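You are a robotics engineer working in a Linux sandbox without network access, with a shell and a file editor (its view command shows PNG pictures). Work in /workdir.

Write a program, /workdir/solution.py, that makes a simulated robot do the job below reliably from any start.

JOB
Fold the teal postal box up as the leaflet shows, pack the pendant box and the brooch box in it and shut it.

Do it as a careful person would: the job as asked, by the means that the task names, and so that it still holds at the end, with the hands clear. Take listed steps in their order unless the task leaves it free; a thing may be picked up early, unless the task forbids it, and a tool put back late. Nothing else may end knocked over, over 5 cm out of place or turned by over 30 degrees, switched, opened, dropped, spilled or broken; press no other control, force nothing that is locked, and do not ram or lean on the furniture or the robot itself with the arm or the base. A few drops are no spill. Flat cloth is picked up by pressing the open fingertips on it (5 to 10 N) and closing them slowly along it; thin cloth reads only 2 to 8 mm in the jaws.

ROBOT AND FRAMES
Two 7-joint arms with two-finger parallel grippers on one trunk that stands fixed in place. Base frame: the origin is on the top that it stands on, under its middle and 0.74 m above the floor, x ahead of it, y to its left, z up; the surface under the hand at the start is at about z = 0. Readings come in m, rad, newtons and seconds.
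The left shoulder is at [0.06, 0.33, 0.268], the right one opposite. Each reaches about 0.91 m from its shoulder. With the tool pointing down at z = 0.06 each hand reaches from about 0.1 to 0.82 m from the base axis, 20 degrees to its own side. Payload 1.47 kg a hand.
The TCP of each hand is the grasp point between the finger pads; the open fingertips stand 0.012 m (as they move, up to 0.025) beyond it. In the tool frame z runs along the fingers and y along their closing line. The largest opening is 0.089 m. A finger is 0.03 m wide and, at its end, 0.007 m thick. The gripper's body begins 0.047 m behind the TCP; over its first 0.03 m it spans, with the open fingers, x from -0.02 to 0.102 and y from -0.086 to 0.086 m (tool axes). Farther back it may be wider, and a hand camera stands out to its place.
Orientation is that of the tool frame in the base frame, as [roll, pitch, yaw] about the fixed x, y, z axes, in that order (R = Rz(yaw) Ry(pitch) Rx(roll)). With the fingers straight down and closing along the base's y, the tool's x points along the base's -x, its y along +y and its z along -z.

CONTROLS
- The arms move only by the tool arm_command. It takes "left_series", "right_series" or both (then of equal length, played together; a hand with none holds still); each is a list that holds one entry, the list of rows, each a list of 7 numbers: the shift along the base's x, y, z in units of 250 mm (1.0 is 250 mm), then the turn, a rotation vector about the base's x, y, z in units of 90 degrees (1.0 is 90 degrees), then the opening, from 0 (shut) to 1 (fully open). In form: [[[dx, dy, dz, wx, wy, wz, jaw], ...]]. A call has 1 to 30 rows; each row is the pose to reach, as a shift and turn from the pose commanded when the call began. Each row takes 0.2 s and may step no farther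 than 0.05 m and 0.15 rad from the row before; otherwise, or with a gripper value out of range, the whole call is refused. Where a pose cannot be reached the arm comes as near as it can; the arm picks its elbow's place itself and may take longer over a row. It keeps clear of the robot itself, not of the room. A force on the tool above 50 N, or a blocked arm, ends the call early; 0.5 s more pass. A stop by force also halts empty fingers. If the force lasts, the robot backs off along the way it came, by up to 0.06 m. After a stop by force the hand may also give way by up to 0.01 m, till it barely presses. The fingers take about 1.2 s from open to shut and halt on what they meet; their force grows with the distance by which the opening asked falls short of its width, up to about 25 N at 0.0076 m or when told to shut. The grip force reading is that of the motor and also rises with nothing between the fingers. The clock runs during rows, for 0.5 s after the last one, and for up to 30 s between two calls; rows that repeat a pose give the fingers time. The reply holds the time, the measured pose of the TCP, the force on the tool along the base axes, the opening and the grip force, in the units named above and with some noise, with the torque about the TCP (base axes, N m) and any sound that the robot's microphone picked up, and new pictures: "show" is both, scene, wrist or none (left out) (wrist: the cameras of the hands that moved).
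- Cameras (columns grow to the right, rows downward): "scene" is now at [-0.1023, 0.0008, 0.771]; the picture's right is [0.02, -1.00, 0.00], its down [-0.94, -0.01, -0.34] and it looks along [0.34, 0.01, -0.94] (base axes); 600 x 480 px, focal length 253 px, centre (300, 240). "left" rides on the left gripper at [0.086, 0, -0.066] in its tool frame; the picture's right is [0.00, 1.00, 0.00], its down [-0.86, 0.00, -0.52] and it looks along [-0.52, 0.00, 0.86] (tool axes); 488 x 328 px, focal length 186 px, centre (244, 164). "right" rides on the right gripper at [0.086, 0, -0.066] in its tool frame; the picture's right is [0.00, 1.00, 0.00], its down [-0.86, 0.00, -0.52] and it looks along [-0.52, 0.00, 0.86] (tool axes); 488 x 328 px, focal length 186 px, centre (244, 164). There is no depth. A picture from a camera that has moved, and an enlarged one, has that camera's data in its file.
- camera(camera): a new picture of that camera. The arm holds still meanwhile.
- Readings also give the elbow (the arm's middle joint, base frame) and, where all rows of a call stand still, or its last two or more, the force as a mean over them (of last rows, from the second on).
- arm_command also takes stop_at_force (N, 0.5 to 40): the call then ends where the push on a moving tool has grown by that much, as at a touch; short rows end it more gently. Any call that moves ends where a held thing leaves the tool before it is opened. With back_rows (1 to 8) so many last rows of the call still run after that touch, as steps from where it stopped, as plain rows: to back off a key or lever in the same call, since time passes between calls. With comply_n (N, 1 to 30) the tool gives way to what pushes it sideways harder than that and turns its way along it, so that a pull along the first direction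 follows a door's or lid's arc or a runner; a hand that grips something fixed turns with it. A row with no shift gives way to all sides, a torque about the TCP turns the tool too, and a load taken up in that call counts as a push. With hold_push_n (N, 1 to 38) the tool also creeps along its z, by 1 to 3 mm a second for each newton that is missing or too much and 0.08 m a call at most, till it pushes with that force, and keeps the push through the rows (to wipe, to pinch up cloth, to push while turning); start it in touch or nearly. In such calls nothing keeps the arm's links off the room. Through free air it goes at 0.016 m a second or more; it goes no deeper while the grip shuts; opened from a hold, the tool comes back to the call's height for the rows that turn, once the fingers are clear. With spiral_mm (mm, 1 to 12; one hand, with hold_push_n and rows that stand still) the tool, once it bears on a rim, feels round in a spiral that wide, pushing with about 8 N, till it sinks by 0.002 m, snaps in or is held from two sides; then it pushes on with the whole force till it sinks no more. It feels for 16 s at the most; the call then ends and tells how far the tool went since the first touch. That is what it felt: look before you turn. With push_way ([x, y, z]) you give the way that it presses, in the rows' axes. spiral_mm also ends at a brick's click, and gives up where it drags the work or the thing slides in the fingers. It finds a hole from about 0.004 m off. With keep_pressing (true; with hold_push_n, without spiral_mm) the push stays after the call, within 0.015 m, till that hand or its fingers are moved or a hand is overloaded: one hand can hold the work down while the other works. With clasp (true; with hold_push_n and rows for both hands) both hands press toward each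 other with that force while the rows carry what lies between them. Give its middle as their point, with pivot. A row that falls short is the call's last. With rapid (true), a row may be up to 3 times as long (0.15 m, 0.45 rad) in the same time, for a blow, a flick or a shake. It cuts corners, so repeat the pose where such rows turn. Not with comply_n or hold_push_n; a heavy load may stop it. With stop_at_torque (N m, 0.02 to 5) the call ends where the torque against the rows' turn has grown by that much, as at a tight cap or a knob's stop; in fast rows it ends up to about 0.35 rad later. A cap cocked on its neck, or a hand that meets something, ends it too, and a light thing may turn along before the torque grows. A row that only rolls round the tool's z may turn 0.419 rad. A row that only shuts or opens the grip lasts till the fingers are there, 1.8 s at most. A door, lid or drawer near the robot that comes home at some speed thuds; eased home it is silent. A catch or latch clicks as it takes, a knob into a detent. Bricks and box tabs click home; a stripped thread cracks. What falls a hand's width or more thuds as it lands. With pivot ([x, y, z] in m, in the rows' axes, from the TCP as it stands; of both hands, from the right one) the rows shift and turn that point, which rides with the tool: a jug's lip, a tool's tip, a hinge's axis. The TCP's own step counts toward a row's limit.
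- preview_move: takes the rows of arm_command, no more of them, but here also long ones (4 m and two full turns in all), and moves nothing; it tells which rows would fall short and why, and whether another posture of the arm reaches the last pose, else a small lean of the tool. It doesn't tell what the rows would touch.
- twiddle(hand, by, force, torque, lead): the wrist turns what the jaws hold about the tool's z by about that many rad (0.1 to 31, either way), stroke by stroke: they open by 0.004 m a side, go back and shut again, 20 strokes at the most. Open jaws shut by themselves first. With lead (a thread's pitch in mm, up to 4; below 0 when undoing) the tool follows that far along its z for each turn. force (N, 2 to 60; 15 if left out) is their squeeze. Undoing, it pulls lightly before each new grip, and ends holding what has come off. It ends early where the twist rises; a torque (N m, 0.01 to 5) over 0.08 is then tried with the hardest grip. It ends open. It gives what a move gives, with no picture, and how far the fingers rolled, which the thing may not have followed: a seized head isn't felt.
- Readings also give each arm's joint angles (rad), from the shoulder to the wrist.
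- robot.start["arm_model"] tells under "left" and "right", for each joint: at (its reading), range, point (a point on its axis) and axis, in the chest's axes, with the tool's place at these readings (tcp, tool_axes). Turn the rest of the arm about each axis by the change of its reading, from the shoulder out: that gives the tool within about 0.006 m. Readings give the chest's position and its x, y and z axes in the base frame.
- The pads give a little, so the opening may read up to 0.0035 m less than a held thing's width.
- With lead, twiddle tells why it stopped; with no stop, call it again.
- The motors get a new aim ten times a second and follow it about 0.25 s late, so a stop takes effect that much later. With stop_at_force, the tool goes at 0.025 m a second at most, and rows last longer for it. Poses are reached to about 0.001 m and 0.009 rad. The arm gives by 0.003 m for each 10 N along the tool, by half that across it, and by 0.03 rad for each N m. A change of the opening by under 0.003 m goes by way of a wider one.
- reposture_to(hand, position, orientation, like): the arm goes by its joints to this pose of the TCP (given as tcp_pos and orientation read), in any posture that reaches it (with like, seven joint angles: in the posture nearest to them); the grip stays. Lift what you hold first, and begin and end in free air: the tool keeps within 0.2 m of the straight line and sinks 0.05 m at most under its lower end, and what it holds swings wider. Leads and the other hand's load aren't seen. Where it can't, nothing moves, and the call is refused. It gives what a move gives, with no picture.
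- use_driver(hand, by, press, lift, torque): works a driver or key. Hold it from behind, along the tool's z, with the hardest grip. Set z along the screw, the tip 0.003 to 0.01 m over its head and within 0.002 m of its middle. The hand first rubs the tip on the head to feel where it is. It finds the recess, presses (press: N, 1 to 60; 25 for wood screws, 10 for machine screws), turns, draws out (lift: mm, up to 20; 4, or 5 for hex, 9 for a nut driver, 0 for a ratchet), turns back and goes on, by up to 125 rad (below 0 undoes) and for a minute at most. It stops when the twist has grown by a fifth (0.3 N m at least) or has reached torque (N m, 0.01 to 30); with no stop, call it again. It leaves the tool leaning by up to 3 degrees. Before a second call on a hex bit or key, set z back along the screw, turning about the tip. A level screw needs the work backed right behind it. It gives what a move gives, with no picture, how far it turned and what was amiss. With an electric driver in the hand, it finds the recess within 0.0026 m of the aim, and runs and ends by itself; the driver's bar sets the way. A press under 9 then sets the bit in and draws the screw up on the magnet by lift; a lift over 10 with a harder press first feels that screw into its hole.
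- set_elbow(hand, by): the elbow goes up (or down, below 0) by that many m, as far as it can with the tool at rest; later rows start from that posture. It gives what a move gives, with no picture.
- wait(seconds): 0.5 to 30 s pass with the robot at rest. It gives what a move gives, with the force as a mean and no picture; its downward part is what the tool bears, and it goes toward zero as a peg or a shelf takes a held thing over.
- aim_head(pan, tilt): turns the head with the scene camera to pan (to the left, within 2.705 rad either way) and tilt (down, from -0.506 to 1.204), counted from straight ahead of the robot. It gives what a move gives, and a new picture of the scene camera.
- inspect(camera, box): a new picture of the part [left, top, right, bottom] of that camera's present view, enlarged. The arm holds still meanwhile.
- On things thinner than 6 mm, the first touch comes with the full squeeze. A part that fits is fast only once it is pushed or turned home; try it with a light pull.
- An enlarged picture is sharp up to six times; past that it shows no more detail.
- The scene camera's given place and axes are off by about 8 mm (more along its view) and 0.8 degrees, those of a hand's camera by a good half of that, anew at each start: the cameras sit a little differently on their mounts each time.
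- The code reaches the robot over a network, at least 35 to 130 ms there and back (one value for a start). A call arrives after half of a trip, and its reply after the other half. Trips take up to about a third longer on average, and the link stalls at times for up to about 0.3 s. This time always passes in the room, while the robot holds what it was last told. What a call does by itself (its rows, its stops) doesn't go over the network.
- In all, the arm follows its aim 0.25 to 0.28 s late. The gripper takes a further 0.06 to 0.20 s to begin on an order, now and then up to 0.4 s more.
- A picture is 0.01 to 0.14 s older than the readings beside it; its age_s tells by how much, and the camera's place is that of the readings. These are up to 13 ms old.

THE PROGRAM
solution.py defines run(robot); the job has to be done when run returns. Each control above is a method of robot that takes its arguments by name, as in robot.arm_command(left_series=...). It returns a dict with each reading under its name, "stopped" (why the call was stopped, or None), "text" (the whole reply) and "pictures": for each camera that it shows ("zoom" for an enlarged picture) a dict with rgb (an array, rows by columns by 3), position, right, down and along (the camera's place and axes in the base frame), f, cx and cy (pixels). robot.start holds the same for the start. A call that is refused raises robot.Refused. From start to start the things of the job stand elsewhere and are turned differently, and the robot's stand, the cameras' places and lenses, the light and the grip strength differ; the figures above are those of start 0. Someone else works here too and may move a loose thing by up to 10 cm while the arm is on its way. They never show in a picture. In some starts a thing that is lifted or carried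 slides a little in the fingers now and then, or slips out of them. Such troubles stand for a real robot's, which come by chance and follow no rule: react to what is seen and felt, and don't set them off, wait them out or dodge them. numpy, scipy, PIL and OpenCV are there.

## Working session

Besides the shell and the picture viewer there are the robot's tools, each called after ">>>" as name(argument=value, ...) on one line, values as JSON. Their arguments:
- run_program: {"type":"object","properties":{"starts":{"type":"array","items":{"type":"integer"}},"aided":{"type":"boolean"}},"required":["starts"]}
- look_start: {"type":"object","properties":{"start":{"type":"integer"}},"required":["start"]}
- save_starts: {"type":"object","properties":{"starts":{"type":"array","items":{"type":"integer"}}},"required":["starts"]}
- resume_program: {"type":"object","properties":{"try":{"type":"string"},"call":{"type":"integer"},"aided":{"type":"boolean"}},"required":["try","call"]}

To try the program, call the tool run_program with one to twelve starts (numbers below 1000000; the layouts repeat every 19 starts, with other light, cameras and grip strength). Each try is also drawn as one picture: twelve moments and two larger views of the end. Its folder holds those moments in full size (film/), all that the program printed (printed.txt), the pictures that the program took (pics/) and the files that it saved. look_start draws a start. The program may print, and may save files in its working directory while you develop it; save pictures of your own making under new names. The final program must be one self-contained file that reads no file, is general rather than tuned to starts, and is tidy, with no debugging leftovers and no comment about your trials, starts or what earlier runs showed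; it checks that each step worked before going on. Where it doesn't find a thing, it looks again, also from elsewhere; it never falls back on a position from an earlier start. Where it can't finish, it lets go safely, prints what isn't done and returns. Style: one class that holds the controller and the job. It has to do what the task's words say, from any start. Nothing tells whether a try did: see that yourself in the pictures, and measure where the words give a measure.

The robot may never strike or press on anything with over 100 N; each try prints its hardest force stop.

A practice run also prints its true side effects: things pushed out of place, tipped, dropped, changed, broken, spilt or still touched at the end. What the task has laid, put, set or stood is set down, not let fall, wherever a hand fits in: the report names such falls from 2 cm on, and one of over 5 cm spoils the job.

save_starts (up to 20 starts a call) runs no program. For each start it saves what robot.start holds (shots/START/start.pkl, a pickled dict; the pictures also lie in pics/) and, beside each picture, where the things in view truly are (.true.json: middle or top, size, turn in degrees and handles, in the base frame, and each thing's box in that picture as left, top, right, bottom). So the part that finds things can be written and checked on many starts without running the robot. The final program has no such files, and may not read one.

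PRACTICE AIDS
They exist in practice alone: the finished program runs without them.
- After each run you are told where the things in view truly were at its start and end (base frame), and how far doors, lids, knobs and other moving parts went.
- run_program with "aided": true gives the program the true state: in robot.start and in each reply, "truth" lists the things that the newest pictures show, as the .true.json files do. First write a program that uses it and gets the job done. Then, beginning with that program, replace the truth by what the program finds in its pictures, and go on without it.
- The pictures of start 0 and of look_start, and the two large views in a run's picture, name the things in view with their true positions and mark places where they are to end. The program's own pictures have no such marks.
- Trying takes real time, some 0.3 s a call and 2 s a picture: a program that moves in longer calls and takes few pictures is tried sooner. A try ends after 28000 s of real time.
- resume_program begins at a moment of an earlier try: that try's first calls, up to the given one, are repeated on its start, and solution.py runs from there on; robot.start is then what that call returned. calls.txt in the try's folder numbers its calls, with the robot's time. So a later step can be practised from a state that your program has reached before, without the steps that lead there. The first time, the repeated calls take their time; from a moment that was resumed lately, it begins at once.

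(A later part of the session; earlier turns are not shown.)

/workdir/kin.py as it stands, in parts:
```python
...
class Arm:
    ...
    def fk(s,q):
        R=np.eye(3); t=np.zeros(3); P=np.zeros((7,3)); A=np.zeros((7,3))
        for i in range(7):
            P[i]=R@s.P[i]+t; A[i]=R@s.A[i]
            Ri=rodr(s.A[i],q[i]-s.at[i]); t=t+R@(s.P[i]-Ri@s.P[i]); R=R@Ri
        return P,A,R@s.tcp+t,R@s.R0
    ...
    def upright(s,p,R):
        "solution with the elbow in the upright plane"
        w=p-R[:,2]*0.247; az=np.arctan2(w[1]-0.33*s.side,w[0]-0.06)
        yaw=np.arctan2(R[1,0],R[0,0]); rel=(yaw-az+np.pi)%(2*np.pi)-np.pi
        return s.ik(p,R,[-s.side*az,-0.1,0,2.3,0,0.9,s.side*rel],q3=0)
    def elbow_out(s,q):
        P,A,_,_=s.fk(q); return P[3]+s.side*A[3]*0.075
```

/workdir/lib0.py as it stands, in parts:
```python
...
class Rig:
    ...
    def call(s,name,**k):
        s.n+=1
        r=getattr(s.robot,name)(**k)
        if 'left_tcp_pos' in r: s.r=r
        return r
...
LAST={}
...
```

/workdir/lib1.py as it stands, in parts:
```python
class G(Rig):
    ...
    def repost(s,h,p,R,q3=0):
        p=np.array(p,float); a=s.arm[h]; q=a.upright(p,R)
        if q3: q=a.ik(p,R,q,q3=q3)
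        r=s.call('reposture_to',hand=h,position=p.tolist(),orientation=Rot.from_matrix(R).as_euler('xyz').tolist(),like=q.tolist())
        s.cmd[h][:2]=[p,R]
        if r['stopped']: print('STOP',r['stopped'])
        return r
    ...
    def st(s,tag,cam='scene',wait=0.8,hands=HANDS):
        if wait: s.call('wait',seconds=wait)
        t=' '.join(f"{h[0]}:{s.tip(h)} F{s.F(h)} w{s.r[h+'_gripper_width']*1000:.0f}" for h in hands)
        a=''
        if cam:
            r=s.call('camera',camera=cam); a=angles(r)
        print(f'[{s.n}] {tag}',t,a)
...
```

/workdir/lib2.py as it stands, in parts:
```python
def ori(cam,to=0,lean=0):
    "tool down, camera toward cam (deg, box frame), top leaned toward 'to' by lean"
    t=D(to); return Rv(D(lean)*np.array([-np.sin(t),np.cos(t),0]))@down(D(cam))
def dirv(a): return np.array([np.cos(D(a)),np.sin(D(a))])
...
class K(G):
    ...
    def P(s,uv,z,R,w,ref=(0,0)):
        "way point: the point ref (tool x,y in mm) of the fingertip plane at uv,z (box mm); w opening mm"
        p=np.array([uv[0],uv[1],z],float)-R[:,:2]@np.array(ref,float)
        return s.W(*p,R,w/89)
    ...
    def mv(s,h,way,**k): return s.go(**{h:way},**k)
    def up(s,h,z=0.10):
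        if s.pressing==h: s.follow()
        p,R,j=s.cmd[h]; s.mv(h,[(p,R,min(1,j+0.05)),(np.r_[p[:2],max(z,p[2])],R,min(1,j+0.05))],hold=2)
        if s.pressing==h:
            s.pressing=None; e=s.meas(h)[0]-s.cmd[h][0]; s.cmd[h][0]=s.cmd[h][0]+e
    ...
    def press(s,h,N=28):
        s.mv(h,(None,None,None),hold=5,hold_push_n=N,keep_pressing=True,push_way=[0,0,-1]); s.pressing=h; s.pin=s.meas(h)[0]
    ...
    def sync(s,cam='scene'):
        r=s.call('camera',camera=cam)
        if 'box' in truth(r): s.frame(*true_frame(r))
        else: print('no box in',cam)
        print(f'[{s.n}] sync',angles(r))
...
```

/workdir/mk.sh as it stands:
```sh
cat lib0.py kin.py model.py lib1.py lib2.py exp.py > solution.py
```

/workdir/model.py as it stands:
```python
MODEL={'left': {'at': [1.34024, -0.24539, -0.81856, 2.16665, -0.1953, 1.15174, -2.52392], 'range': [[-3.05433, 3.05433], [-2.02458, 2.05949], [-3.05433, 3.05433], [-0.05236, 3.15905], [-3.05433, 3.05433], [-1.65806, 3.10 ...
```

View /workdir/pics/a.png

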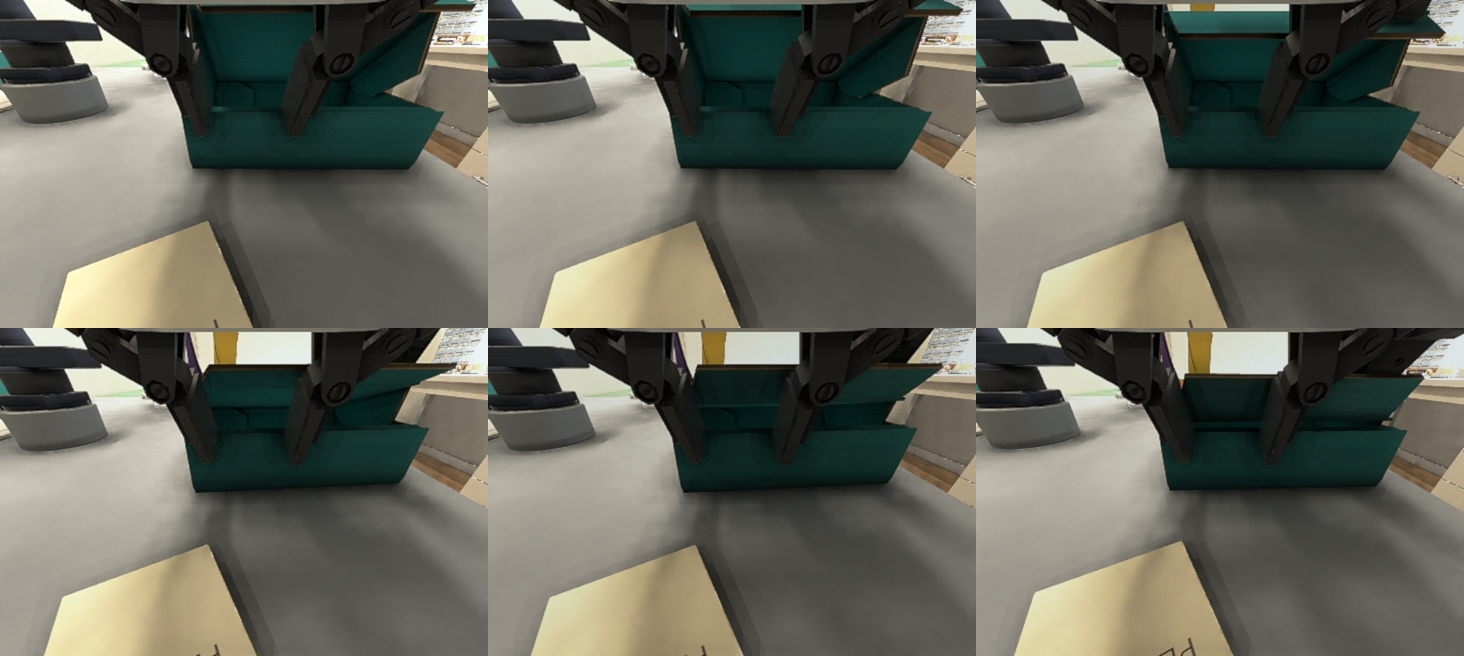

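```bash
cd /workdir
cat > exp.py <<'E'
def hinge(b): return np.array([64,1.5])+45.3*dirv(b)
def face(T,r,b=90): return hinge(b)+r*dirv(T)+1.5*dirv(T-90)
def flap(T,ph,rho,b): return hinge(b)+117.7*dirv(T)+rho*dirv(T+ph)+1.5*dirv(T+ph-90)
def run(robot):
    g=K(robot); g.sync('left')
    h,o='left','right'
    if min(LAST['left lid wing'],LAST['right lid wing'])<85 or LAST['lid flap']<35: return
    g.mv(h,[g.P((20,290),120,ori(90),25),g.P((35,230),120,ori(0,90,25),88)])
    R=ori(-90,270,35)
    g.mv(o,[g.P((-45,-73),120,R,50),g.P((-45,-73),54,R,50)]); g.mv(o,g.P((-45,-73),45,R,50),step=0.003); g.press(o,22); g.st('holder',None)
    def pt(p,lean,w=88): return g.P((35,p[0]),p[1],ori(0,90,lean),w,(0,-w/2))
    def edge(b,dep,lean=28,l=0):
        c=hinge(b)+119.2*dirv(b+l)+1.5*dirv(b+l-90); return pt(c-dep*dirv(90-lean),lean)
    def two(a,b):
        d=a-b; return pt(a,-np.degrees(np.arctan2(d[1],d[0])),np.linalg.norm(d))
    g.mv(h,[pt((255,70),28),pt((240,22),28)],hold=2)
    g.mv(h,[edge(14,20),edge(20,18),edge(30,18),edge(40,18),edge(50,18),edge(60,18)],step=0.008); g.st('60',o,hands=(h,))
    g.mv(h,[pt(face(70,98,68),28),pt(face(80,92,76),28),pt(face(90,84,82),28),pt(face(100,76,86),27),pt(face(110,70,88),26)],step=0.01); g.st('110',o,hands=(h,))
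    g.mv(h,[pt(face(120,68),24),pt(face(130,68),21),pt(face(140,68),17),pt(face(148,68),14)],step=0.008); g.st('148',o,hands=(h,))
    def V(T,ph,rho,b=89): return two(face(T,68,b),flap(T,ph,rho,b))
    g.mv(h,[V(148,47,29),V(148,60,29),V(148,72,29)],step=0.003,turn=0.03,hold=2); g.st('flap72',o,hands=(h,))
    g.mv(h,[V(149,85,29,88),V(152,97,29,87)],step=0.003,turn=0.03,hold=2); g.st('flap97',o,hands=(h,))
    def fr(v,z,lean,w=56): return g.P((35,v),z,ori(0,90,lean),w,(0,w/2))
    g.mv(h,[fr(-51,63,-11),fr(-52,54,-15)],step=0.003,turn=0.03,hold=2); g.st('in',o,hands=(h,))
    g.mv(h,[fr(-53,53,-8),fr(-57,52,-2)],step=0.002,turn=0.03,hold=2); g.st('down',o,hands=(h,))
    g.mv(h,[fr(-64,56,8),fr(-90,58,12)],step=0.004,turn=0.03,hold=2); g.st('pressed',o,hands=(h,))
    g.mv(h,[fr(-90,70,12),fr(-90,130,12)],step=0.004); g.st('off',o); g.up(o,0.05); g.mv(o,g.P((-45,-150),70,R,55))
    for i in range(3): g.call('wait',seconds=30); LAST.clear(); g.st('end',o,hands=())
E
sh mk.sh
```

```text
(no output)
```

>>> resume_program(try="046_start18", call=206, aided=true)

```text
start 18: the program crashed; ended at 408 s after 4 calls; force stops 0; side effects: none; picture: runs/052_start18/film.png
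truly, at the start (base frame, m): teal postal box middle [0.188, -0.045, 0.002], turned 101.0 degrees; pendant box middle [0.24, -0.261, 0.009], turned -153.0 degrees; teal postal box inside top [0.186, -0.045, 0.003], turned 101.0 degrees; brooch box middle [0.301, 0.28, 0.009], turned 22.0 degrees; teal postal box left front ear middle [0.297, -0.135, 0.002], turned to -0.0 degrees (shut 90.0, open 0.0); teal postal box inner wall middle [0.324, -0.018, 0.002], turned to -0.0 degrees (shut 90.0, open 0.0); teal postal box right front ear middle [0.255, 0.079, 0.002], turned to -0.0 degrees (shut 90.0, open 0.0); teal postal box wall top middle [0.299, -0.023, 0.002], turned to -0.0 degrees (shut 90.0, open 0.0); teal postal box front wall middle [0.273, -0.028, 0.002], turned to -0.0 degrees (shut 90.0, open 0.0); teal postal box left side middle [0.209, -0.152, 0.002], turned to 0.0 degrees (shut 90.0, open 0.0); teal postal box right side middle [0.167, 0.062, 0.002], turned to 0.0 degrees (shut 90.0, open 0.0); teal postal box left back ear middle [0.125, -0.169, 0.002], turned to 0.0 degrees (shut 90.0, open 0.0); teal postal box back wall middle [0.103, -0.062, 0.002], turned to -0.0 degrees (shut 90.0, open 0.0); teal postal box right back ear middle [0.082, 0.045, 0.002], turned to 0.0 degrees (shut 90.0, open 0.0)
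truly, at the end (base frame, m): teal postal box middle [0.305, -0.084, 0.002], turned 0.0 degrees; pendant box middle [0.24, -0.261, 0.009], turned -153.0 degrees; teal postal box inside top [0.305, -0.082, 0.003], turned 0.0 degrees; brooch box middle [0.301, 0.28, 0.009], turned 22.0 degrees; teal postal box lid flap middle [0.305, 0.147, 0.055], turned to 47.3 degrees (shut 90.0, open 0.0); teal postal box wall top middle [0.305, -0.145, 0.047], turned to 81.1 degrees (shut 90.0, open 0.0); teal postal box inner wall middle [0.305, -0.141, 0.025], turned to 97.9 degrees (shut 90.0, open 0.0); teal postal box front wall middle [0.305, -0.148, 0.024], turned to 89.4 degrees (shut 90.0, open 0.0); teal postal box right lid wing middle [0.387, 0.08, 0.042], turned to 90.4 degrees (shut 90.0, open 0.0); teal postal box lid middle [0.305, 0.081, 0.026], turned to 0.0 degrees (shut 90.0, open 0.0); teal postal box left side middle [0.218, -0.084, 0.024], turned to 88.7 degrees (shut 90.0, open 0.0); teal postal box left back ear middle [0.243, -0.022, 0.025], turned to 86.6 degrees (shut 90.0, open 0.0); teal postal box left lid wing middle [0.223, 0.08, 0.042], turned to 90.6 degrees (shut 90.0, open 0.0); teal postal box right side middle [0.392, -0.084, 0.024], turned to 88.7 degrees (shut 90.0, open 0.0); teal postal box right back ear middle [0.367, -0.022, 0.025], turned to 86.5 degrees (shut 90.0, open 0.0); teal postal box back wall middle [0.305, 0.002, 0.007], turned to 13.4 degrees (shut 90.0, open 0.0)
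truly, parts that move: teal postal box left front ear turns from 90 (shut) to 0 (open) degrees: -0 at the start, -0 to -0 on the way, -0 at the end; teal postal box inner wall turns from 90 (shut) to 0 (open) degrees: -0 at the start, -0 to 97.9 on the way, 97.9 at the end; teal postal box right front ear turns from 90 (shut) to 0 (open) degrees: -0 at the start, -0 to -0 on the way, -0 at the end; teal postal box wall top turns from 90 (shut) to 0 (open) degrees: -0 at the start, -0 to 81.1 on the way, 81.1 at the end; teal postal box front wall turns from 90 (shut) to 0 (open) degrees: -0 at the start, -0 to 89.4 on the way, 89.4 at the end; teal postal box left side turns from 90 (shut) to 0 (open) degrees: 0 at the start, 0 to 88.7 on the way, 88.7 at the end; teal postal box right side turns from 90 (shut) to 0 (open) degrees: 0 at the start, 0 to 88.7 on the way, 88.7 at the end; teal postal box left back ear turns from 90 (shut) to 0 (open) degrees: 0 at the start, 0 to 86.6 on the way, 86.6 at the end
[1] sync bw=13, iw=98, lbe=87, lwing=91, ls=89, lf=47, rbe=86, rwing=90, rs=89, wt=81 | 305 -84 2 y0 t0
STOP 3 stopped in row 6 (right hand): the arm was blocked (forearm on somethi
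     [0.4, 0.3, 0.0] [0.7, 0.2, 1.3]
Traceback (most recent call last):
  File "solution.py", line 354, in run
    g.mv(o,[g.P((-45,-73),120,R,50),g.P((-45,-73),54,R,50)]); g.mv(o,g.P((-45,-73),45,R,50),step=0.003); g.press(o,22); g.st('holder',None)
    ~~~~^^^^^^^^^^^^^^^^^^^^^^^^^^^^^^^^^^^^^^^^^^^^^^^^^^^^
  File "solution.py", line 188, in mv
    def mv(s,h,way,**k): return s.go(**{h:way},**k)
                                ~~~~^^^^^^^^^^^^^^^
  File "solution.py", line 65, in go
    if 'held thing' not in r['stopped'] or again>3: raise RuntimeError(r['stopped'])
                                                    ^^^^^^^^^^^^^^^^^^^^^^^^^^^^^^^^
RuntimeError: stopped in row 6 (right hand): the arm was blocked (forearm on something outside); the commanded pose is now the measured one
```

```bash
cd /workdir && cat > chk.py <<'E'
exec(open('lib0.py').read()+open('kin.py').read()+open('model.py').read()+open('lib1.py').read()+open('lib2.py').read())
A={'left':Arm(MODEL['left'],1),'right':Arm(MODEL['right'],-1)}
def chk(h,p,R):
    p=np.array(p)/1000-R[:,2]*0.02; q=A[h].upright(p,R); P,_,t,_=A[h].fk(q)
    print(h,p.round(3),q.round(2),'err',np.linalg.norm(t-p).round(4),'elbow',A[h].elbow_out(q).round(2))
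if __name__=='__main__':
    for u in(-45,-20,0):
        for l in(25,30,35): chk('right',(305+u,-84-73,45),ori(-90,270,l))
    for u in(-35,35,50): chk('left',(305+u,-84+250,30),ori(0,90,28))
E
python3 chk.py; tail -5 runs/046_start18/calls.txt | cut -c1-200
```

```text
right [ 0.26  -0.165  0.063] [ 0.56 -0.49 -0.    3.1   0.93  0.46  1.3 ] err 0.0 elbow [ 0.02 -0.44  0.55]
right [ 0.26  -0.167  0.062] [ 0.49 -0.47 -0.    3.1   1.1   0.52  1.08] err 0.0 elbow [ 0.02 -0.44  0.55]
right [ 0.26  -0.168  0.061] [ 0.4  -0.44 -0.    3.09  1.22  0.6   0.89] err 0.0 elbow [ 0.02 -0.43  0.56]
right [ 0.285 -0.165  0.063] [ 0.5  -0.38  0.    3.01  0.95  0.47  1.22] err 0.0 elbow [ 0.04 -0.42  0.56]
right [ 0.285 -0.167  0.062] [ 0.43 -0.36  0.    3.01  1.11  0.53  1.02] err 0.0 elbow [ 0.04 -0.42  0.56]
right [ 0.285 -0.168  0.061] [ 0.35 -0.33 -0.    3.    1.22  0.61  0.84] err 0.0 elbow [ 0.04 -0.42  0.56]
right [ 0.305 -0.165  0.063] [ 0.46 -0.3   0.    2.94  0.96  0.48  1.17] err 0.0 elbow [ 0.06 -0.41  0.56]
right [ 0.305 -0.167  0.062] [ 0.4  -0.28  0.    2.94  1.1   0.54  0.98] err 0.0 elbow [ 0.06 -0.41  0.56]
right [ 0.305 -0.168  0.061] [ 0.32 -0.26  0.    2.93  1.21  0.62  0.82] err 0.0 elbow [ 0.06 -0.41  0.56]
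left [0.27  0.175 0.048] [ 0.48 -0.35 -0.    3.05  1.15  0.47 -0.58] err 0.0 elbow [0.05 0.42 0.56]
left [0.34  0.175 0.048] [ 0.35 -0.11  0.    2.82  1.1   0.52 -0.65] err 0.0 elbow [0.1  0.39 0.57]
left [0.355 0.175 0.048] [ 0.33 -0.07  0.    2.77  1.08  0.53 -0.65] err 0.0 elbow [0.11 0.39 0.56]
208 403.6 s arm_command
209 405.3 s arm_command
210 406.7 s wait
211 408.1 s arm_command
212 409.3 s wait
```

```bash
cd /workdir && python3 - <<'E'
s=open('exp.py').read()
s=s.replace("g.P((35,","g.P((48,").replace("(-45,","(-25,")
s=s.replace("g.mv(o,[g.P((-25,-73),120,R,50),g.P((-25,-73),54,R,50)])","g.up(o,0.14); g.repost(o,*g.P((-25,-73),120,R,50)[:2]); g.mv(o,[g.P((-25,-73),120,R,50),g.P((-25,-73),54,R,50)])")
open('exp.py','w').write(s)
E
sh mk.sh
```

```text
(no output)
```

>>> resume_program(try="046_start18", call=206, aided=true)

```text
start 18: the program ran to its end; ended at 558 s after 50 calls; force stops 0; side effects: postal flap is still touched; picture: runs/053_start18/film.png
truly, at the start (base frame, m): teal postal box middle [0.188, -0.045, 0.002], turned 101.0 degrees; pendant box middle [0.24, -0.261, 0.009], turned -153.0 degrees; teal postal box inside top [0.186, -0.045, 0.003], turned 101.0 degrees; brooch box middle [0.301, 0.28, 0.009], turned 22.0 degrees; teal postal box left front ear middle [0.297, -0.135, 0.002], turned to -0.0 degrees (shut 90.0, open 0.0); teal postal box inner wall middle [0.324, -0.018, 0.002], turned to -0.0 degrees (shut 90.0, open 0.0); teal postal box right front ear middle [0.255, 0.079, 0.002], turned to -0.0 degrees (shut 90.0, open 0.0); teal postal box wall top middle [0.299, -0.023, 0.002], turned to -0.0 degrees (shut 90.0, open 0.0); teal postal box front wall middle [0.273, -0.028, 0.002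], turned to -0.0 degrees (shut 90.0, open 0.0); teal postal box left side middle [0.209, -0.152, 0.002], turned to 0.0 degrees (shut 90.0, open 0.0); teal postal box right side middle [0.167, 0.062, 0.002], turned to 0.0 degrees (shut 90.0, open 0.0); teal postal box left back ear middle [0.125, -0.169, 0.002], turned to 0.0 degrees (shut 90.0, open 0.0); teal postal box back wall middle [0.103, -0.062, 0.002], turned to -0.0 degrees (shut 90.0, open 0.0); teal postal box right back ear middle [0.082, 0.045, 0.002], turned to 0.0 degrees (shut 90.0, open 0.0)
truly, at the end (base frame, m): teal postal box middle [0.318, -0.078, 0.002], turned -18.0 degrees; pendant box middle [0.24, -0.261, 0.009], turned -153.0 degrees; teal postal box inside top [0.318, -0.076, 0.003], turned -18.0 degrees; brooch box middle [0.301, 0.28, 0.009], turned 22.0 degrees; teal postal box lid flap middle [0.305, -0.119, 0.113], turned to 41.6 degrees (shut 90.0, open 0.0); teal postal box right lid wing middle [0.4, -0.093, 0.069], turned to 89.3 degrees (shut 90.0, open 0.0); teal postal box lid middle [0.325, -0.056, 0.081], turned to 63.0 degrees (shut 90.0, open 0.0); teal postal box wall top middle [0.299, -0.136, 0.047], turned to 85.5 degrees (shut 90.0, open 0.0); teal postal box front wall middle [0.298, -0.139, 0.024], turned to 89.4 degrees (shut 90.0, open 0.0); teal postal box inner wall middle [0.3, -0.132, 0.025], turned to 93.6 degrees (shut 90.0, open 0.0); teal postal box right side middle [0.401, -0.105, 0.024], turned to 88.9 degrees (shut 90.0, open 0.0); teal postal box right back ear middle [0.395, -0.039, 0.024], turned to 88.8 degrees (shut 90.0, open 0.0); teal postal box left lid wing middle [0.243, -0.042, 0.069], turned to 89.3 degrees (shut 90.0, open 0.0);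 teal postal box back wall middle [0.339, -0.014, 0.024], turned to 81.2 degrees (shut 90.0, open 0.0); teal postal box left side middle [0.235, -0.051, 0.024], turned to 88.9 degrees (shut 90.0, open 0.0); teal postal box left back ear middle [0.279, -0.001, 0.024], turned to 88.8 degrees (shut 90.0, open 0.0)
truly, parts that move: teal postal box left front ear turns from 90 (shut) to 0 (open) degrees: -0 at the start, -0 to -0 on the way, -0 at the end; teal postal box inner wall turns from 90 (shut) to 0 (open) degrees: -0 at the start, -0 to 97.9 on the way, 93.6 at the end; teal postal box right front ear turns from 90 (shut) to 0 (open) degrees: -0 at the start, -0 to -0 on the way, -0 at the end; teal postal box wall top turns from 90 (shut) to 0 (open) degrees: -0 at the start, -0 to 85.5 on the way, 85.5 at the end; teal postal box front wall turns from 90 (shut) to 0 (open) degrees: -0 at the start, -0 to 90.6 on the way, 89.4 at the end; teal postal box left side turns from 90 (shut) to 0 (open) degrees: 0 at the start, 0 to 88.9 on the way, 88.9 at the end; teal postal box right side turns from 90 (shut) to 0 (open) degrees: 0 at the start, 0 to 88.9 on the way, 88.9 at the end; teal postal box left back ear turns from 90 (shut) to 0 (open) degrees: 0 at the start, 0 to 90.1 on the way, 88.8 at the end
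[1] sync bw=13, iw=98, lbe=87, lwing=91, ls=89, lf=47, rbe=86, rwing=90, rs=89, wt=81 | 305 -84 2 y0 t0
[8] holder l:[ 49.2 231.7 120.3] F[ 0.5  0.  -0.1] w88 r:[-22.2 -73.6  39.9] F[-3.4 -3.1 21.2] w51 
[12] 60 l:[ 49.1 101.2 148.4] F[ 0.3  0.2 -0.2] w88 bw=52, fw=91, lid=10 | 306 -83 2 y0 t1
[15] 110 l:[ 49.2   4.3 133.3] F[-0.5  2.5  0.3] w89 bw=91, lbe=90, lid=17, rbe=90 | 306 -83 2 y0 t0
[18] 148 l:[ 49.2 -35.5  96. ] F[ 0.  -0.2  2.1] w88 lid=56 | 306 -83 2 y0 t0
[21] flap72 l:[ 49.2 -24.1  88.9] F[-0.9 -0.2  0.6] w67 bw=88, lid=60, lf=69 | 306 -83 2 y0 t0
[24] flap97 l:[ 48.3 -21.5  78.9] F[-0.9 -2.1  0.7] w56 bw=83, lid=69, lf=86 | 306 -83 2 y0 t0
[27] in l:[ 49.  -24.6  62.2] F[ 1.  -3.3  1.9] w56 bw=85, lid=76, lf=91 | 306 -82 2 y0 t0
[30] down l:[ 49.7 -26.2  66.4] F[-8.5  9.7 25.7] w60 lf=87 | 307 -82 1 y0 t0
STOP 31 stopped in row 11 (right hand): the held thing left the tool; the comm
     [-0.5, -1.2, 1.6] [0.4, -0.4, 0.2]
[36] pressed l:[ 50.6 -59.9  53.3] F[0.7 3.  5. ] w58 bw=91, iw=94, lid=85, lf=38, wt=86 | 318 -67 2 y-13 t0
[39] off l:[ 48.1 -62.7 123.3] F[ 0.8 -0.2  0.4] w56 r:[-24.7 -73.5  17.9] F[-0.3 -0.7 -0.4] w50 bw=81, lid=63, lf=41 | 318 -78 2 y-18 t0
[44] end  bw=81, fw=89, iw=94, lbe=89, lwing=89, ls=89, lid=63, lf=42, rbe=89, rwing=89, rs=89, wt=86 | 318 -78 2 y-18 t0
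[47] end  bw=81, fw=89, iw=94, lbe=89, lwing=89, ls=89, lid=63, lf=42, rbe=89, rwing=89, rs=89, wt=86 | 318 -78 2 y-18 t0
[50] end  bw=81, fw=89, iw=94, lbe=89, lwing=89, ls=89, lid=63, lf=42, rbe=89, rwing=89, rs=89, wt=86 | 318 -78 2 y-18 t0
```

```bash
cd /workdir && python3 - <<'E'
s=open('exp.py').read()
s=s.replace("[fr(-51,63,-11),fr(-52,54,-15)]","[fr(-47,63,-11),fr(-47,54,-15)]").replace("[fr(-53,53,-8),fr(-57,52,-2)]","[fr(-48,52,-10),fr(-50,52,-5),fr(-56,52,-2)]")
s=s.replace("R=ori(-90,270,35)","R=ori(-90,270,32)").replace("(-25,-73)","(-25,-70)")
s=s.replace("g.mv(h,[fr(-90,70,12),fr(-90,130,12)],step=0.004)","g.mv(h,[fr(-90,70,12),fr(-90,160,12)],step=0.004)")
s=s.replace("g.up(o,0.05); g.mv(o,g.P((-25,-150),70,R,55))","g.up(o,0.08); g.mv(o,g.P((-25,-150),70,R,55))")
open('exp.py','w').write(s)
E
sh mk.sh
```

```text
(no output)
```

>>> resume_program(try="046_start18", call=206, aided=true)

```text
start 18: the program ran to its end; ended at 557 s after 47 calls; force stops 0; side effects: none; picture: runs/054_start18/film.png
truly, at the start (base frame, m): teal postal box middle [0.188, -0.045, 0.002], turned 101.0 degrees; pendant box middle [0.24, -0.261, 0.009], turned -153.0 degrees; teal postal box inside top [0.186, -0.045, 0.003], turned 101.0 degrees; brooch box middle [0.301, 0.28, 0.009], turned 22.0 degrees; teal postal box left front ear middle [0.297, -0.135, 0.002], turned to -0.0 degrees (shut 90.0, open 0.0); teal postal box inner wall middle [0.324, -0.018, 0.002], turned to -0.0 degrees (shut 90.0, open 0.0); teal postal box right front ear middle [0.255, 0.079, 0.002], turned to -0.0 degrees (shut 90.0, open 0.0); teal postal box wall top middle [0.299, -0.023, 0.002], turned to -0.0 degrees (shut 90.0, open 0.0); teal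 postal box front wall middle [0.273, -0.028, 0.002], turned to -0.0 degrees (shut 90.0, open 0.0); teal postal box left side middle [0.209, -0.152, 0.002], turned to 0.0 degrees (shut 90.0, open 0.0); teal postal box right side middle [0.167, 0.062, 0.002], turned to 0.0 degrees (shut 90.0, open 0.0); teal postal box left back ear middle [0.125, -0.169, 0.002], turned to 0.0 degrees (shut 90.0, open 0.0); teal postal box back wall middle [0.103, -0.062, 0.002], turned to -0.0 degrees (shut 90.0, open 0.0); teal postal box right back ear middle [0.082, 0.045, 0.002], turned to 0.0 degrees (shut 90.0, open 0.0)
truly, at the end (base frame, m): teal postal box middle [0.307, -0.082, 0.002], turned 0.0 degrees; pendant box middle [0.24, -0.261, 0.009], turned -153.0 degrees; teal postal box inside top [0.307, -0.08, 0.003], turned 0.0 degrees; brooch box middle [0.301, 0.28, 0.009], turned 22.0 degrees; teal postal box wall top middle [0.307, -0.143, 0.047], turned to 81.6 degrees (shut 90.0, open 0.0); teal postal box front wall middle [0.307, -0.146, 0.024], turned to 89.4 degrees (shut 90.0, open 0.0); teal postal box inner wall middle [0.307, -0.139, 0.025], turned to 97.4 degrees (shut 90.0, open 0.0); teal postal box lid flap middle [0.307, -0.135, 0.026], turned to 85.6 degrees (shut 90.0, open 0.0); teal postal box lid middle [0.307, -0.075, 0.045], turned to 93.9 degrees (shut 90.0, open 0.0); teal postal box right lid wing middle [0.389, -0.078, 0.029], turned to 89.0 degrees (shut 90.0, open 0.0); teal postal box right side middle [0.394, -0.082, 0.024], turned to 89.4 degrees (shut 90.0, open 0.0); teal postal box left side middle [0.22, -0.082, 0.024], turned to 89.4 degrees (shut 90.0, open 0.0); teal postal box left lid wing middle [0.225, -0.077, 0.029], turned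 to 89.0 degrees (shut 90.0, open 0.0); teal postal box right back ear middle [0.369, -0.021, 0.024], turned to 89.3 degrees (shut 90.0, open 0.0); teal postal box back wall middle [0.307, -0.017, 0.024], turned to 87.2 degrees (shut 90.0, open 0.0); teal postal box left back ear middle [0.246, -0.021, 0.024], turned to 89.3 degrees (shut 90.0, open 0.0)
truly, parts that move: teal postal box left front ear turns from 90 (shut) to 0 (open) degrees: -0 at the start, -0 to -0 on the way, -0 at the end; teal postal box inner wall turns from 90 (shut) to 0 (open) degrees: -0 at the start, -0 to 97.9 on the way, 97.4 at the end; teal postal box right front ear turns from 90 (shut) to 0 (open) degrees: -0 at the start, -0 to -0 on the way, -0 at the end; teal postal box wall top turns from 90 (shut) to 0 (open) degrees: -0 at the start, -0 to 81.6 on the way, 81.6 at the end; teal postal box front wall turns from 90 (shut) to 0 (open) degrees: -0 at the start, -0 to 90.6 on the way, 89.4 at the end; teal postal box left side turns from 90 (shut) to 0 (open) degrees: 0 at the start, 0 to 89.4 on the way, 89.4 at the end; teal postal box right side turns from 90 (shut) to 0 (open) degrees: 0 at the start, 0 to 89.4 on the way, 89.4 at the end; teal postal box left back ear turns from 90 (shut) to 0 (open) degrees: 0 at the start, 0 to 90.1 on the way, 89.3 at the end
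[1] sync bw=13, iw=98, lbe=87, lwing=91, ls=89, lf=47, rbe=86, rwing=90, rs=89, wt=81 | 305 -84 2 y0 t0
[8] holder l:[ 49.2 231.7 120.3] F[-0.1  0.2 -0.7] w88 r:[-22.4 -70.2  42.7] F[-4.6 -5.1 22.4] w51 
[12] 60 l:[ 48.9 101.  148.6] F[ 0.   0.7 -0.8] w88 bw=52, fw=91, lid=10 | 306 -84 2 y0 t0
[15] 110 l:[ 48.8   3.8 133.1] F[0.3 1.3 0.7] w89 bw=91, lbe=90, lid=17, rbe=90 | 306 -83 2 y0 t0
[18] 148 l:[ 48.5 -35.2  96.6] F[-1.1  1.1  1.7] w88 lid=55 | 306 -83 2 y0 t0
[21] flap72 l:[ 49.7 -24.3  88.6] F[-0.6 -0.5  1.9] w65 bw=89, lid=58, lf=72 | 306 -83 2 y0 t0
[24] flap97 l:[ 48.8 -21.6  78.8] F[-0.8 -3.2  1.6] w56 bw=84, lid=69, lf=87 | 307 -83 2 y0 t0
[27] in l:[ 49.4 -20.   63.2] F[-1.4 -0.7  4.6] w57 bw=85, lid=76, lf=100 | 307 -83 2 y0 t0
[30] down l:[ 49.2 -27.   54.3] F[-0.3 -0.4  0.7] w56 bw=87, lwing=89, lid=87, lf=91, rwing=89 | 307 -83 2 y0 t0
[33] pressed l:[ 49.3 -62.4  52.8] F[-0.2  0.5  0.9] w56 lid=94, lf=86 | 307 -82 2 y0 t0
[36] off l:[ 49.  -62.8 155.5] F[-0.4  0.2 -0.2] w56 r:[-20.7 -69.9  41.6] F[-2.9 -3.1 23. ] w52  | 307 -82 2 y0 t0
[41] end  bw=87, fw=89, iw=97, lbe=89, lwing=89, ls=89, lid=94, lf=86, rbe=89, rwing=89, rs=89, wt=82 | 307 -82 2 y0 t0
[44] end  bw=87, fw=89, iw=97, lbe=89, lwing=89, ls=89, lid=94, lf=86, rbe=89, rwing=89, rs=89, wt=82 | 307 -82 2 y0 t0
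[47] end  bw=87, fw=89, iw=97, lbe=89, lwing=89, ls=89, lid=94, lf=86, rbe=89, rwing=89, rs=89, wt=82 | 307 -82 2 y0 t0
```

```bash
cd /workdir && cp exp.py exp_shut.py
for n in 023 027 035 039; do echo "== $n"; sed -n '/^def run/,$p' runs/${n}_start18/solution.py; done
```

```text
== 023
def run(robot):
    g=K(robot); g.sync('right')
    g.go(left=(g.cmd['left'][0]+[0,0.03,0.08],None,None),right=(g.cmd['right'][0]+[0,-0.03,0.08],None,None))
    g.repost('left',*g.P((150,0),100,ori(0),25)[:2]); g.repost('right',*g.P((-50,0),100,ori(180),60)[:2])
    for h,su in (('left',1),('right',-1)):
        o=OTHER[h]; out=90-90*su
        g.hold(o,(-50*su,0),ori(out+180,out+180,8))
        g.crack(h,(86.5*su,0),out,44.5,ori(out))
        g.fold(h,(86.5*su,0),out,44.5,ori(out),25,142,dwell=8)
        g.up(o)
        if su==1: g.go(left=g.P((80,0),90,ori(0),25),right=g.P((-140,0),90,ori(180),25))
    for h,su in (('right',-1),('left',1)):
        o=OTHER[h]; out=90-90*su
        g.hold(o,(-50*su,0),ori(out+180,out+180,10))
        for sv in (-1,1): g.ear(h,su,sv,ori(out))
        g.up(o)
        if su==-1: g.go(left=g.P((130,0),90,ori(0),8),right=g.P((-80,0),90,ori(180),25))
    g.sync('left')
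    h,o='right','left'
    g.go(left=g.P((100,25),120,ori(60),36),right=g.P((-100,-120),120,ori(230),25))
    g.go(left=g.P((0,25),100,ori(90),36),right=g.P((0,-181),100,ori(270),25))
    g.hold(o,(0,25),ori(90,90,25),w=36)
    g.curl(h); g.sync(o); g.roll(h,0); g.up(o,0.06); g.lock(h,0); g.sync(o)
    g.mv(h,[g.P((0,-60.5),56,ori(0),35),g.P((0,-60.5),20,ori(0),35)]); g.mv(h,g.P((0,-60.5),20,ori(0),0),hold=3)
    g.mv(o,(np.array([0.25,0.22,0.16]),down(D(150)),25/89))
    g.carry(h,[(0.33,-0.04,103),(0.33,-0.06,50),(0.30,-0.08,0)])
    g.mv(h,g.P((0,-60.5),20,ori(0),35),hold=1); g.up(h,0.12)
    g.mv(o,g.P((-80,170),100,ori(180),25)); g.mv(h,g.P((100,170),100,ori(0),25)); g.sync('right')
    for h,su,end in (('right',1,165),('left',-1,175)):
        o=OTHER[h]; out=90-90*su
        g.hold(o,(-40*su,172),ori(out+180,out+180,12))
        g.crack(h,(82*su,181),out,36.5,ori(out),pr=True)
        g.fold(h,(82*su,181),out,36.5,ori(out),25,end,dwell=0,lean=10,pr=True)
        g.st('wing',h,hands=())
        g.up(o)
        if su==1: g.go(right=g.P((70,172),90,ori(0),25),left=g.P((-140,181),90,ori(180),25))
    g.go(right=g.P((40,60),110,ori(-40),25),left=g.P((-60,240),110,ori(140),25))
    g.go(right=g.P((0,120),100,ori(-85),25),left=g.P((0,286),100,ori(90),25))
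    h,o='left','right'
    g.hold(o,(0,145),ori(-90,-90,22))
    g.crack(h,(0,227),90,37,ori(90),pr=True)
    g.fold(h,(0,227),90,37,ori(90),25,178,dwell=10,lean=20,pr=True)
    g.up(o); g.sync(h); g.rep()
== 027
def run(robot):
    g=K(robot); g.sync('left')
    h,o='right','left'
    g.go(left=g.P((150,25),140,ori(0),36),right=g.P((-130,-120),140,ori(230),25))
    g.repost('left',*g.P((100,25),140,ori(90),36)[:2])
    g.go(left=g.P((0,25),100,ori(90),36),right=g.P((0,-181),100,ori(270),25))
    g.hold(o,(0,25),ori(90,90,25),w=36)
    g.curl(h); g.follow(); g.sync(o); g.pin=g.meas(o)[0]; g.roll(h,0); g.up(o,0.06); g.lock(h,0); g.sync(o)
    g.mv(h,[g.P((0,-60.5),56,ori(0),35),g.P((0,-60.5),20,ori(0),35)]); g.mv(h,g.P((0,-60.5),20,ori(0),0),hold=3)
    g.up(o,0.14); g.mv(o,(np.array([0.27,0.18,0.16]),down(D(190)),25/89))
    g.carry(h,[(0.33,-0.04,103),(0.33,-0.06,50),(0.30,-0.08,0)])
    g.mv(h,g.P((0,-60.5),20,ori(0),35),hold=1); g.up(h,0.12)
    g.mv(o,g.P((-80,170),100,ori(180),25)); g.mv(h,g.P((100,170),100,ori(0),25)); g.sync('right')
    for h,su,end in (('right',1,160),('left',-1,160)):
        o=OTHER[h]; out=90-90*su
        g.hold(o,(-40*su,172),ori(out+180,out+180,12))
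        g.fold(h,(82*su,181),out,36.5,ori(out),25,end,dwell=0,lean=10)
        g.up(o); g.sync(h)
        if su==1: g.go(right=g.P((70,172),90,ori(0),25),left=g.P((-140,181),90,ori(180),25))
    g.go(right=g.P((70,40),130,ori(0),25),left=g.P((-30,250),130,ori(180),25))
    g.goto('left',g.P((0,286),130,ori(90),25)); g.goto('right',g.P((0,100),130,ori(-90),25)); g.sync('left')
    h,o='left','right'
    g.hold(o,(0,145),ori(-90,-90,22))
    g.fold(h,(0,227),90,37,ori(90),25,165,dwell=0,lean=20,pr=True)
    g.up(o); g.sync(h)
    # raise the lid
    R=ori(0,270,25)
    g.goto(o,g.P((0,-62),130,ori(0),30))
    g.mv(o,[g.P((0,-61),70,R,30,(0,-15)),g.P((0,-61),51,R,30,(0,-15))],step=0.01); g.press(o,18); g.st('holder',o)
    R=ori(90); w=25
    def pt(v,z,R=R): return g.P((0,v),z,R,w,(-15,0))
    e,d=g.bite(h,lambda r,z:pt(64+r,z),dirv(90),164.5,6)
    g.mv(h,[pt(64+164.5*np.cos(a)+e-d*(1-a/1.2),max(3,164.5*np.sin(a)-20*a)) for a in D(np.arange(4,41,4))],step=0.008); g.st('40',h)
    g.mv(h,[pt(64+164.5*np.cos(a)+e,164.5*np.sin(a)-20) for a in D(np.arange(50,91,10))],step=0.012); g.st('90',o)
    def lid(a,r=95,lean=0): 
        t=D(a); return g.touch(np.array([0,64-r*np.sin(t)+1.5*np.cos(t),46.8+r*np.cos(t)+1.5*np.sin(t)]),np.array([0,np.cos(t),np.sin(t)]),ori(90,90,lean),w)
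    g.mv(h,[lid(a,95,a*0.4) for a in (10,20,30,40,50)],step=0.012); g.st('140',o)
    g.up(o,0.06); g.mv(o,g.P((0,-200),110,ori(0,270,25),30)); g.st('free',o)
    for aa in ((60,70),(75,),(80,),(85,),(90,)):
        g.mv(h,[lid(a,95,20) for a in aa],step=0.006); g.extra(g.r); g.st(str(aa),o,hands=(h,))
    g.mv(h,lid(91.5,95,20),step=0.002,hold=3); g.extra(g.r); g.st('pressed','scene',hands=(h,))
    g.up(h,0.15); g.st('end',o); g.call('wait',seconds=10); g.st('end','scene',hands=())
== 035
def run(robot):
    g=K(robot); g.sync('right')
    g.go(right=g.P((90,40),110,ori(0),8),left=g.P((-70,40),110,ori(180),8))
    for h,su,end in (('right',1,168),('left',-1,168)):
        o=OTHER[h]; out=90-90*su
        g.hold(o,(-55*su,0),ori(out+180,out+180,10),w=50); g.follow()
        g.ear(h,su,1,ori(out),end=end,a0=55)
        g.up(o); g.sync(h)
        if su==1: g.go(right=g.P((70,0),100,ori(0),25),left=g.P((-90,60),100,ori(180),8))
    g.go(right=g.P((0,-160),130,ori(0),25),left=g.P((-20,120),130,ori(180),30))
    g.repost('left',*g.P((0,100),130,ori(90),30)[:2])
    g.hold('left',(0,85),ori(90,90,4),w=30); g.settle('left',(0,5))
    g.mv('right',g.P((0,-160),100,ori(-90),25))
    g.fold2('right',(0,64),270,129.5,-90,40,N=9,pr=(10,15,20,30,40))
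    g.up('left',0.14); g.st('tilted','left',hands=())
    g.go(right=g.P((40,-100),200,ori(-45),45),left=g.P((-60,181),130,ori(90),45))
    g.mv('right',[g.P((120,0),200,ori(0),45),g.P((110,181),130,ori(0),45)]); g.sync('right')
    g.hold('right',(55,172),ori(0,0,15)); g.settle('right',(6,0)); g.sync('left')
    g.fold2('left',(-82,181),180,36.5,90,172,w=45,lean=6,pr=(20,45,90,172))
    g.up('right'); g.sync('left')
== 039
def run(robot):
    g=K(robot); g.sync('right')
    g.go(right=g.P((40,-100),200,ori(-45),45),left=g.P((-60,181),130,ori(90),45))
    g.mv('right',[g.P((120,0),200,ori(0),45),g.P((130,181),130,ori(0),25)])
    g.repost('left',*g.P((-50,172),110,ori(180),36)[:2]); g.sync('right')
    g.hold('left',(-40,172),ori(180,180,12),w=60); g.settle('left',(-6,0))
    g.fold2('right',(82,181),0,36.5,0,172)
    g.up('left'); g.sync('right')
    g.go(right=g.P((50,172),110,ori(0),60),left=g.P((-140,181),110,ori(180),25))
    g.hold('right',(40,172),ori(0,0,12)); g.settle('right',(6,0))
    g.fold2('left',(-82,181),180,36.5,180,172)
    g.up('right'); g.sync('left')
    g.go(right=g.P((60,0),150,ori(0),60),left=g.P((-40,240),150,ori(180),25))
    g.repost('left',*g.P((0,286),130,ori(90),25)[:2]); g.mv('right',g.P((0,100),150,ori(-90),60))
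    h,o='left','right'; w=25
    g.hold(o,(0,145),ori(-90,-90,18)); g.settle(o,(0,-6))
    g.fold2(h,(0,227),90,37,90,176,lean2=20)
    g.up(o,0.15); g.sync(h)
    R=ori(-90,270,20)
    g.mv(o,[g.P((0,-72),120,R,60),g.P((0,-72),56,R,60)]); g.mv(o,g.P((0,-72),50,R,60),step=0.003); g.press(o,15); g.st('holder',o)
    def corner(b,l,r=119.2): return np.array([64,1.5])+45.3*dirv(b)+r*dirv(b+l)+1.5*dirv(b+l-90)
    def pt(v,z,R): return g.P((0,v),z,R,w,(-15,0))
    def edge(b,dep,d=0):
        c=corner(b,0); return pt(c[0]-d,c[1]-dep,ori(90))
    g.mv(h,[pt(240,80,ori(90)),pt(240,8,ori(90))])
    g.mv(h,[edge(14,32,2),edge(20,28,2),edge(30,24,2),edge(40,20)],step=0.008)
    g.mv(h,[edge(50,18),edge(60,16),edge(70,16),edge(80,16),edge(88,16)],step=0.012); g.st('88',o,hands=(h,))
    def lid(a,r=95,lean=0):
        t=D(a); return g.touch(np.array([0,64-r*np.sin(t)+1.5*np.cos(t),46.8+r*np.cos(t)+1.5*np.sin(t)]),np.array([0,np.cos(t),np.sin(t)]),ori(90,90,lean),w)
    g.mv(h,[lid(a,r,l) for a,r,l in ((5,100,0),(15,90,5),(25,80,10),(35,70,15))],step=0.012); g.st('35',o,hands=(h,))
    g.mv(h,[lid(a,r,l) for a,r,l in ((45,62,20),(55,55,25),(62,55,25))],step=0.008); g.st('62',o)
    for aa in ((70,),(75,),(80,)):
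        g.mv(h,[lid(a,55,25) for a in aa],step=0.004); g.extra(g.r); g.st(str(aa),o)
    g.up(o,0.07); g.mv(o,g.P((0,-200),110,ori(-90,270,25),30)); g.st('free',o)
    for aa in ((85,),(90,)):
        g.mv(h,[lid(a,55,25) for a in aa],step=0.004); g.extra(g.r); g.st(str(aa),o,hands=(h,))
    g.mv(h,lid(92,55,25),step=0.002,hold=3); g.extra(g.r); g.st('pressed','scene',hands=(h,))
    g.up(h,0.15); g.st('end',o); g.call('wait',seconds=10); g.st('end','scene',hands=())
```

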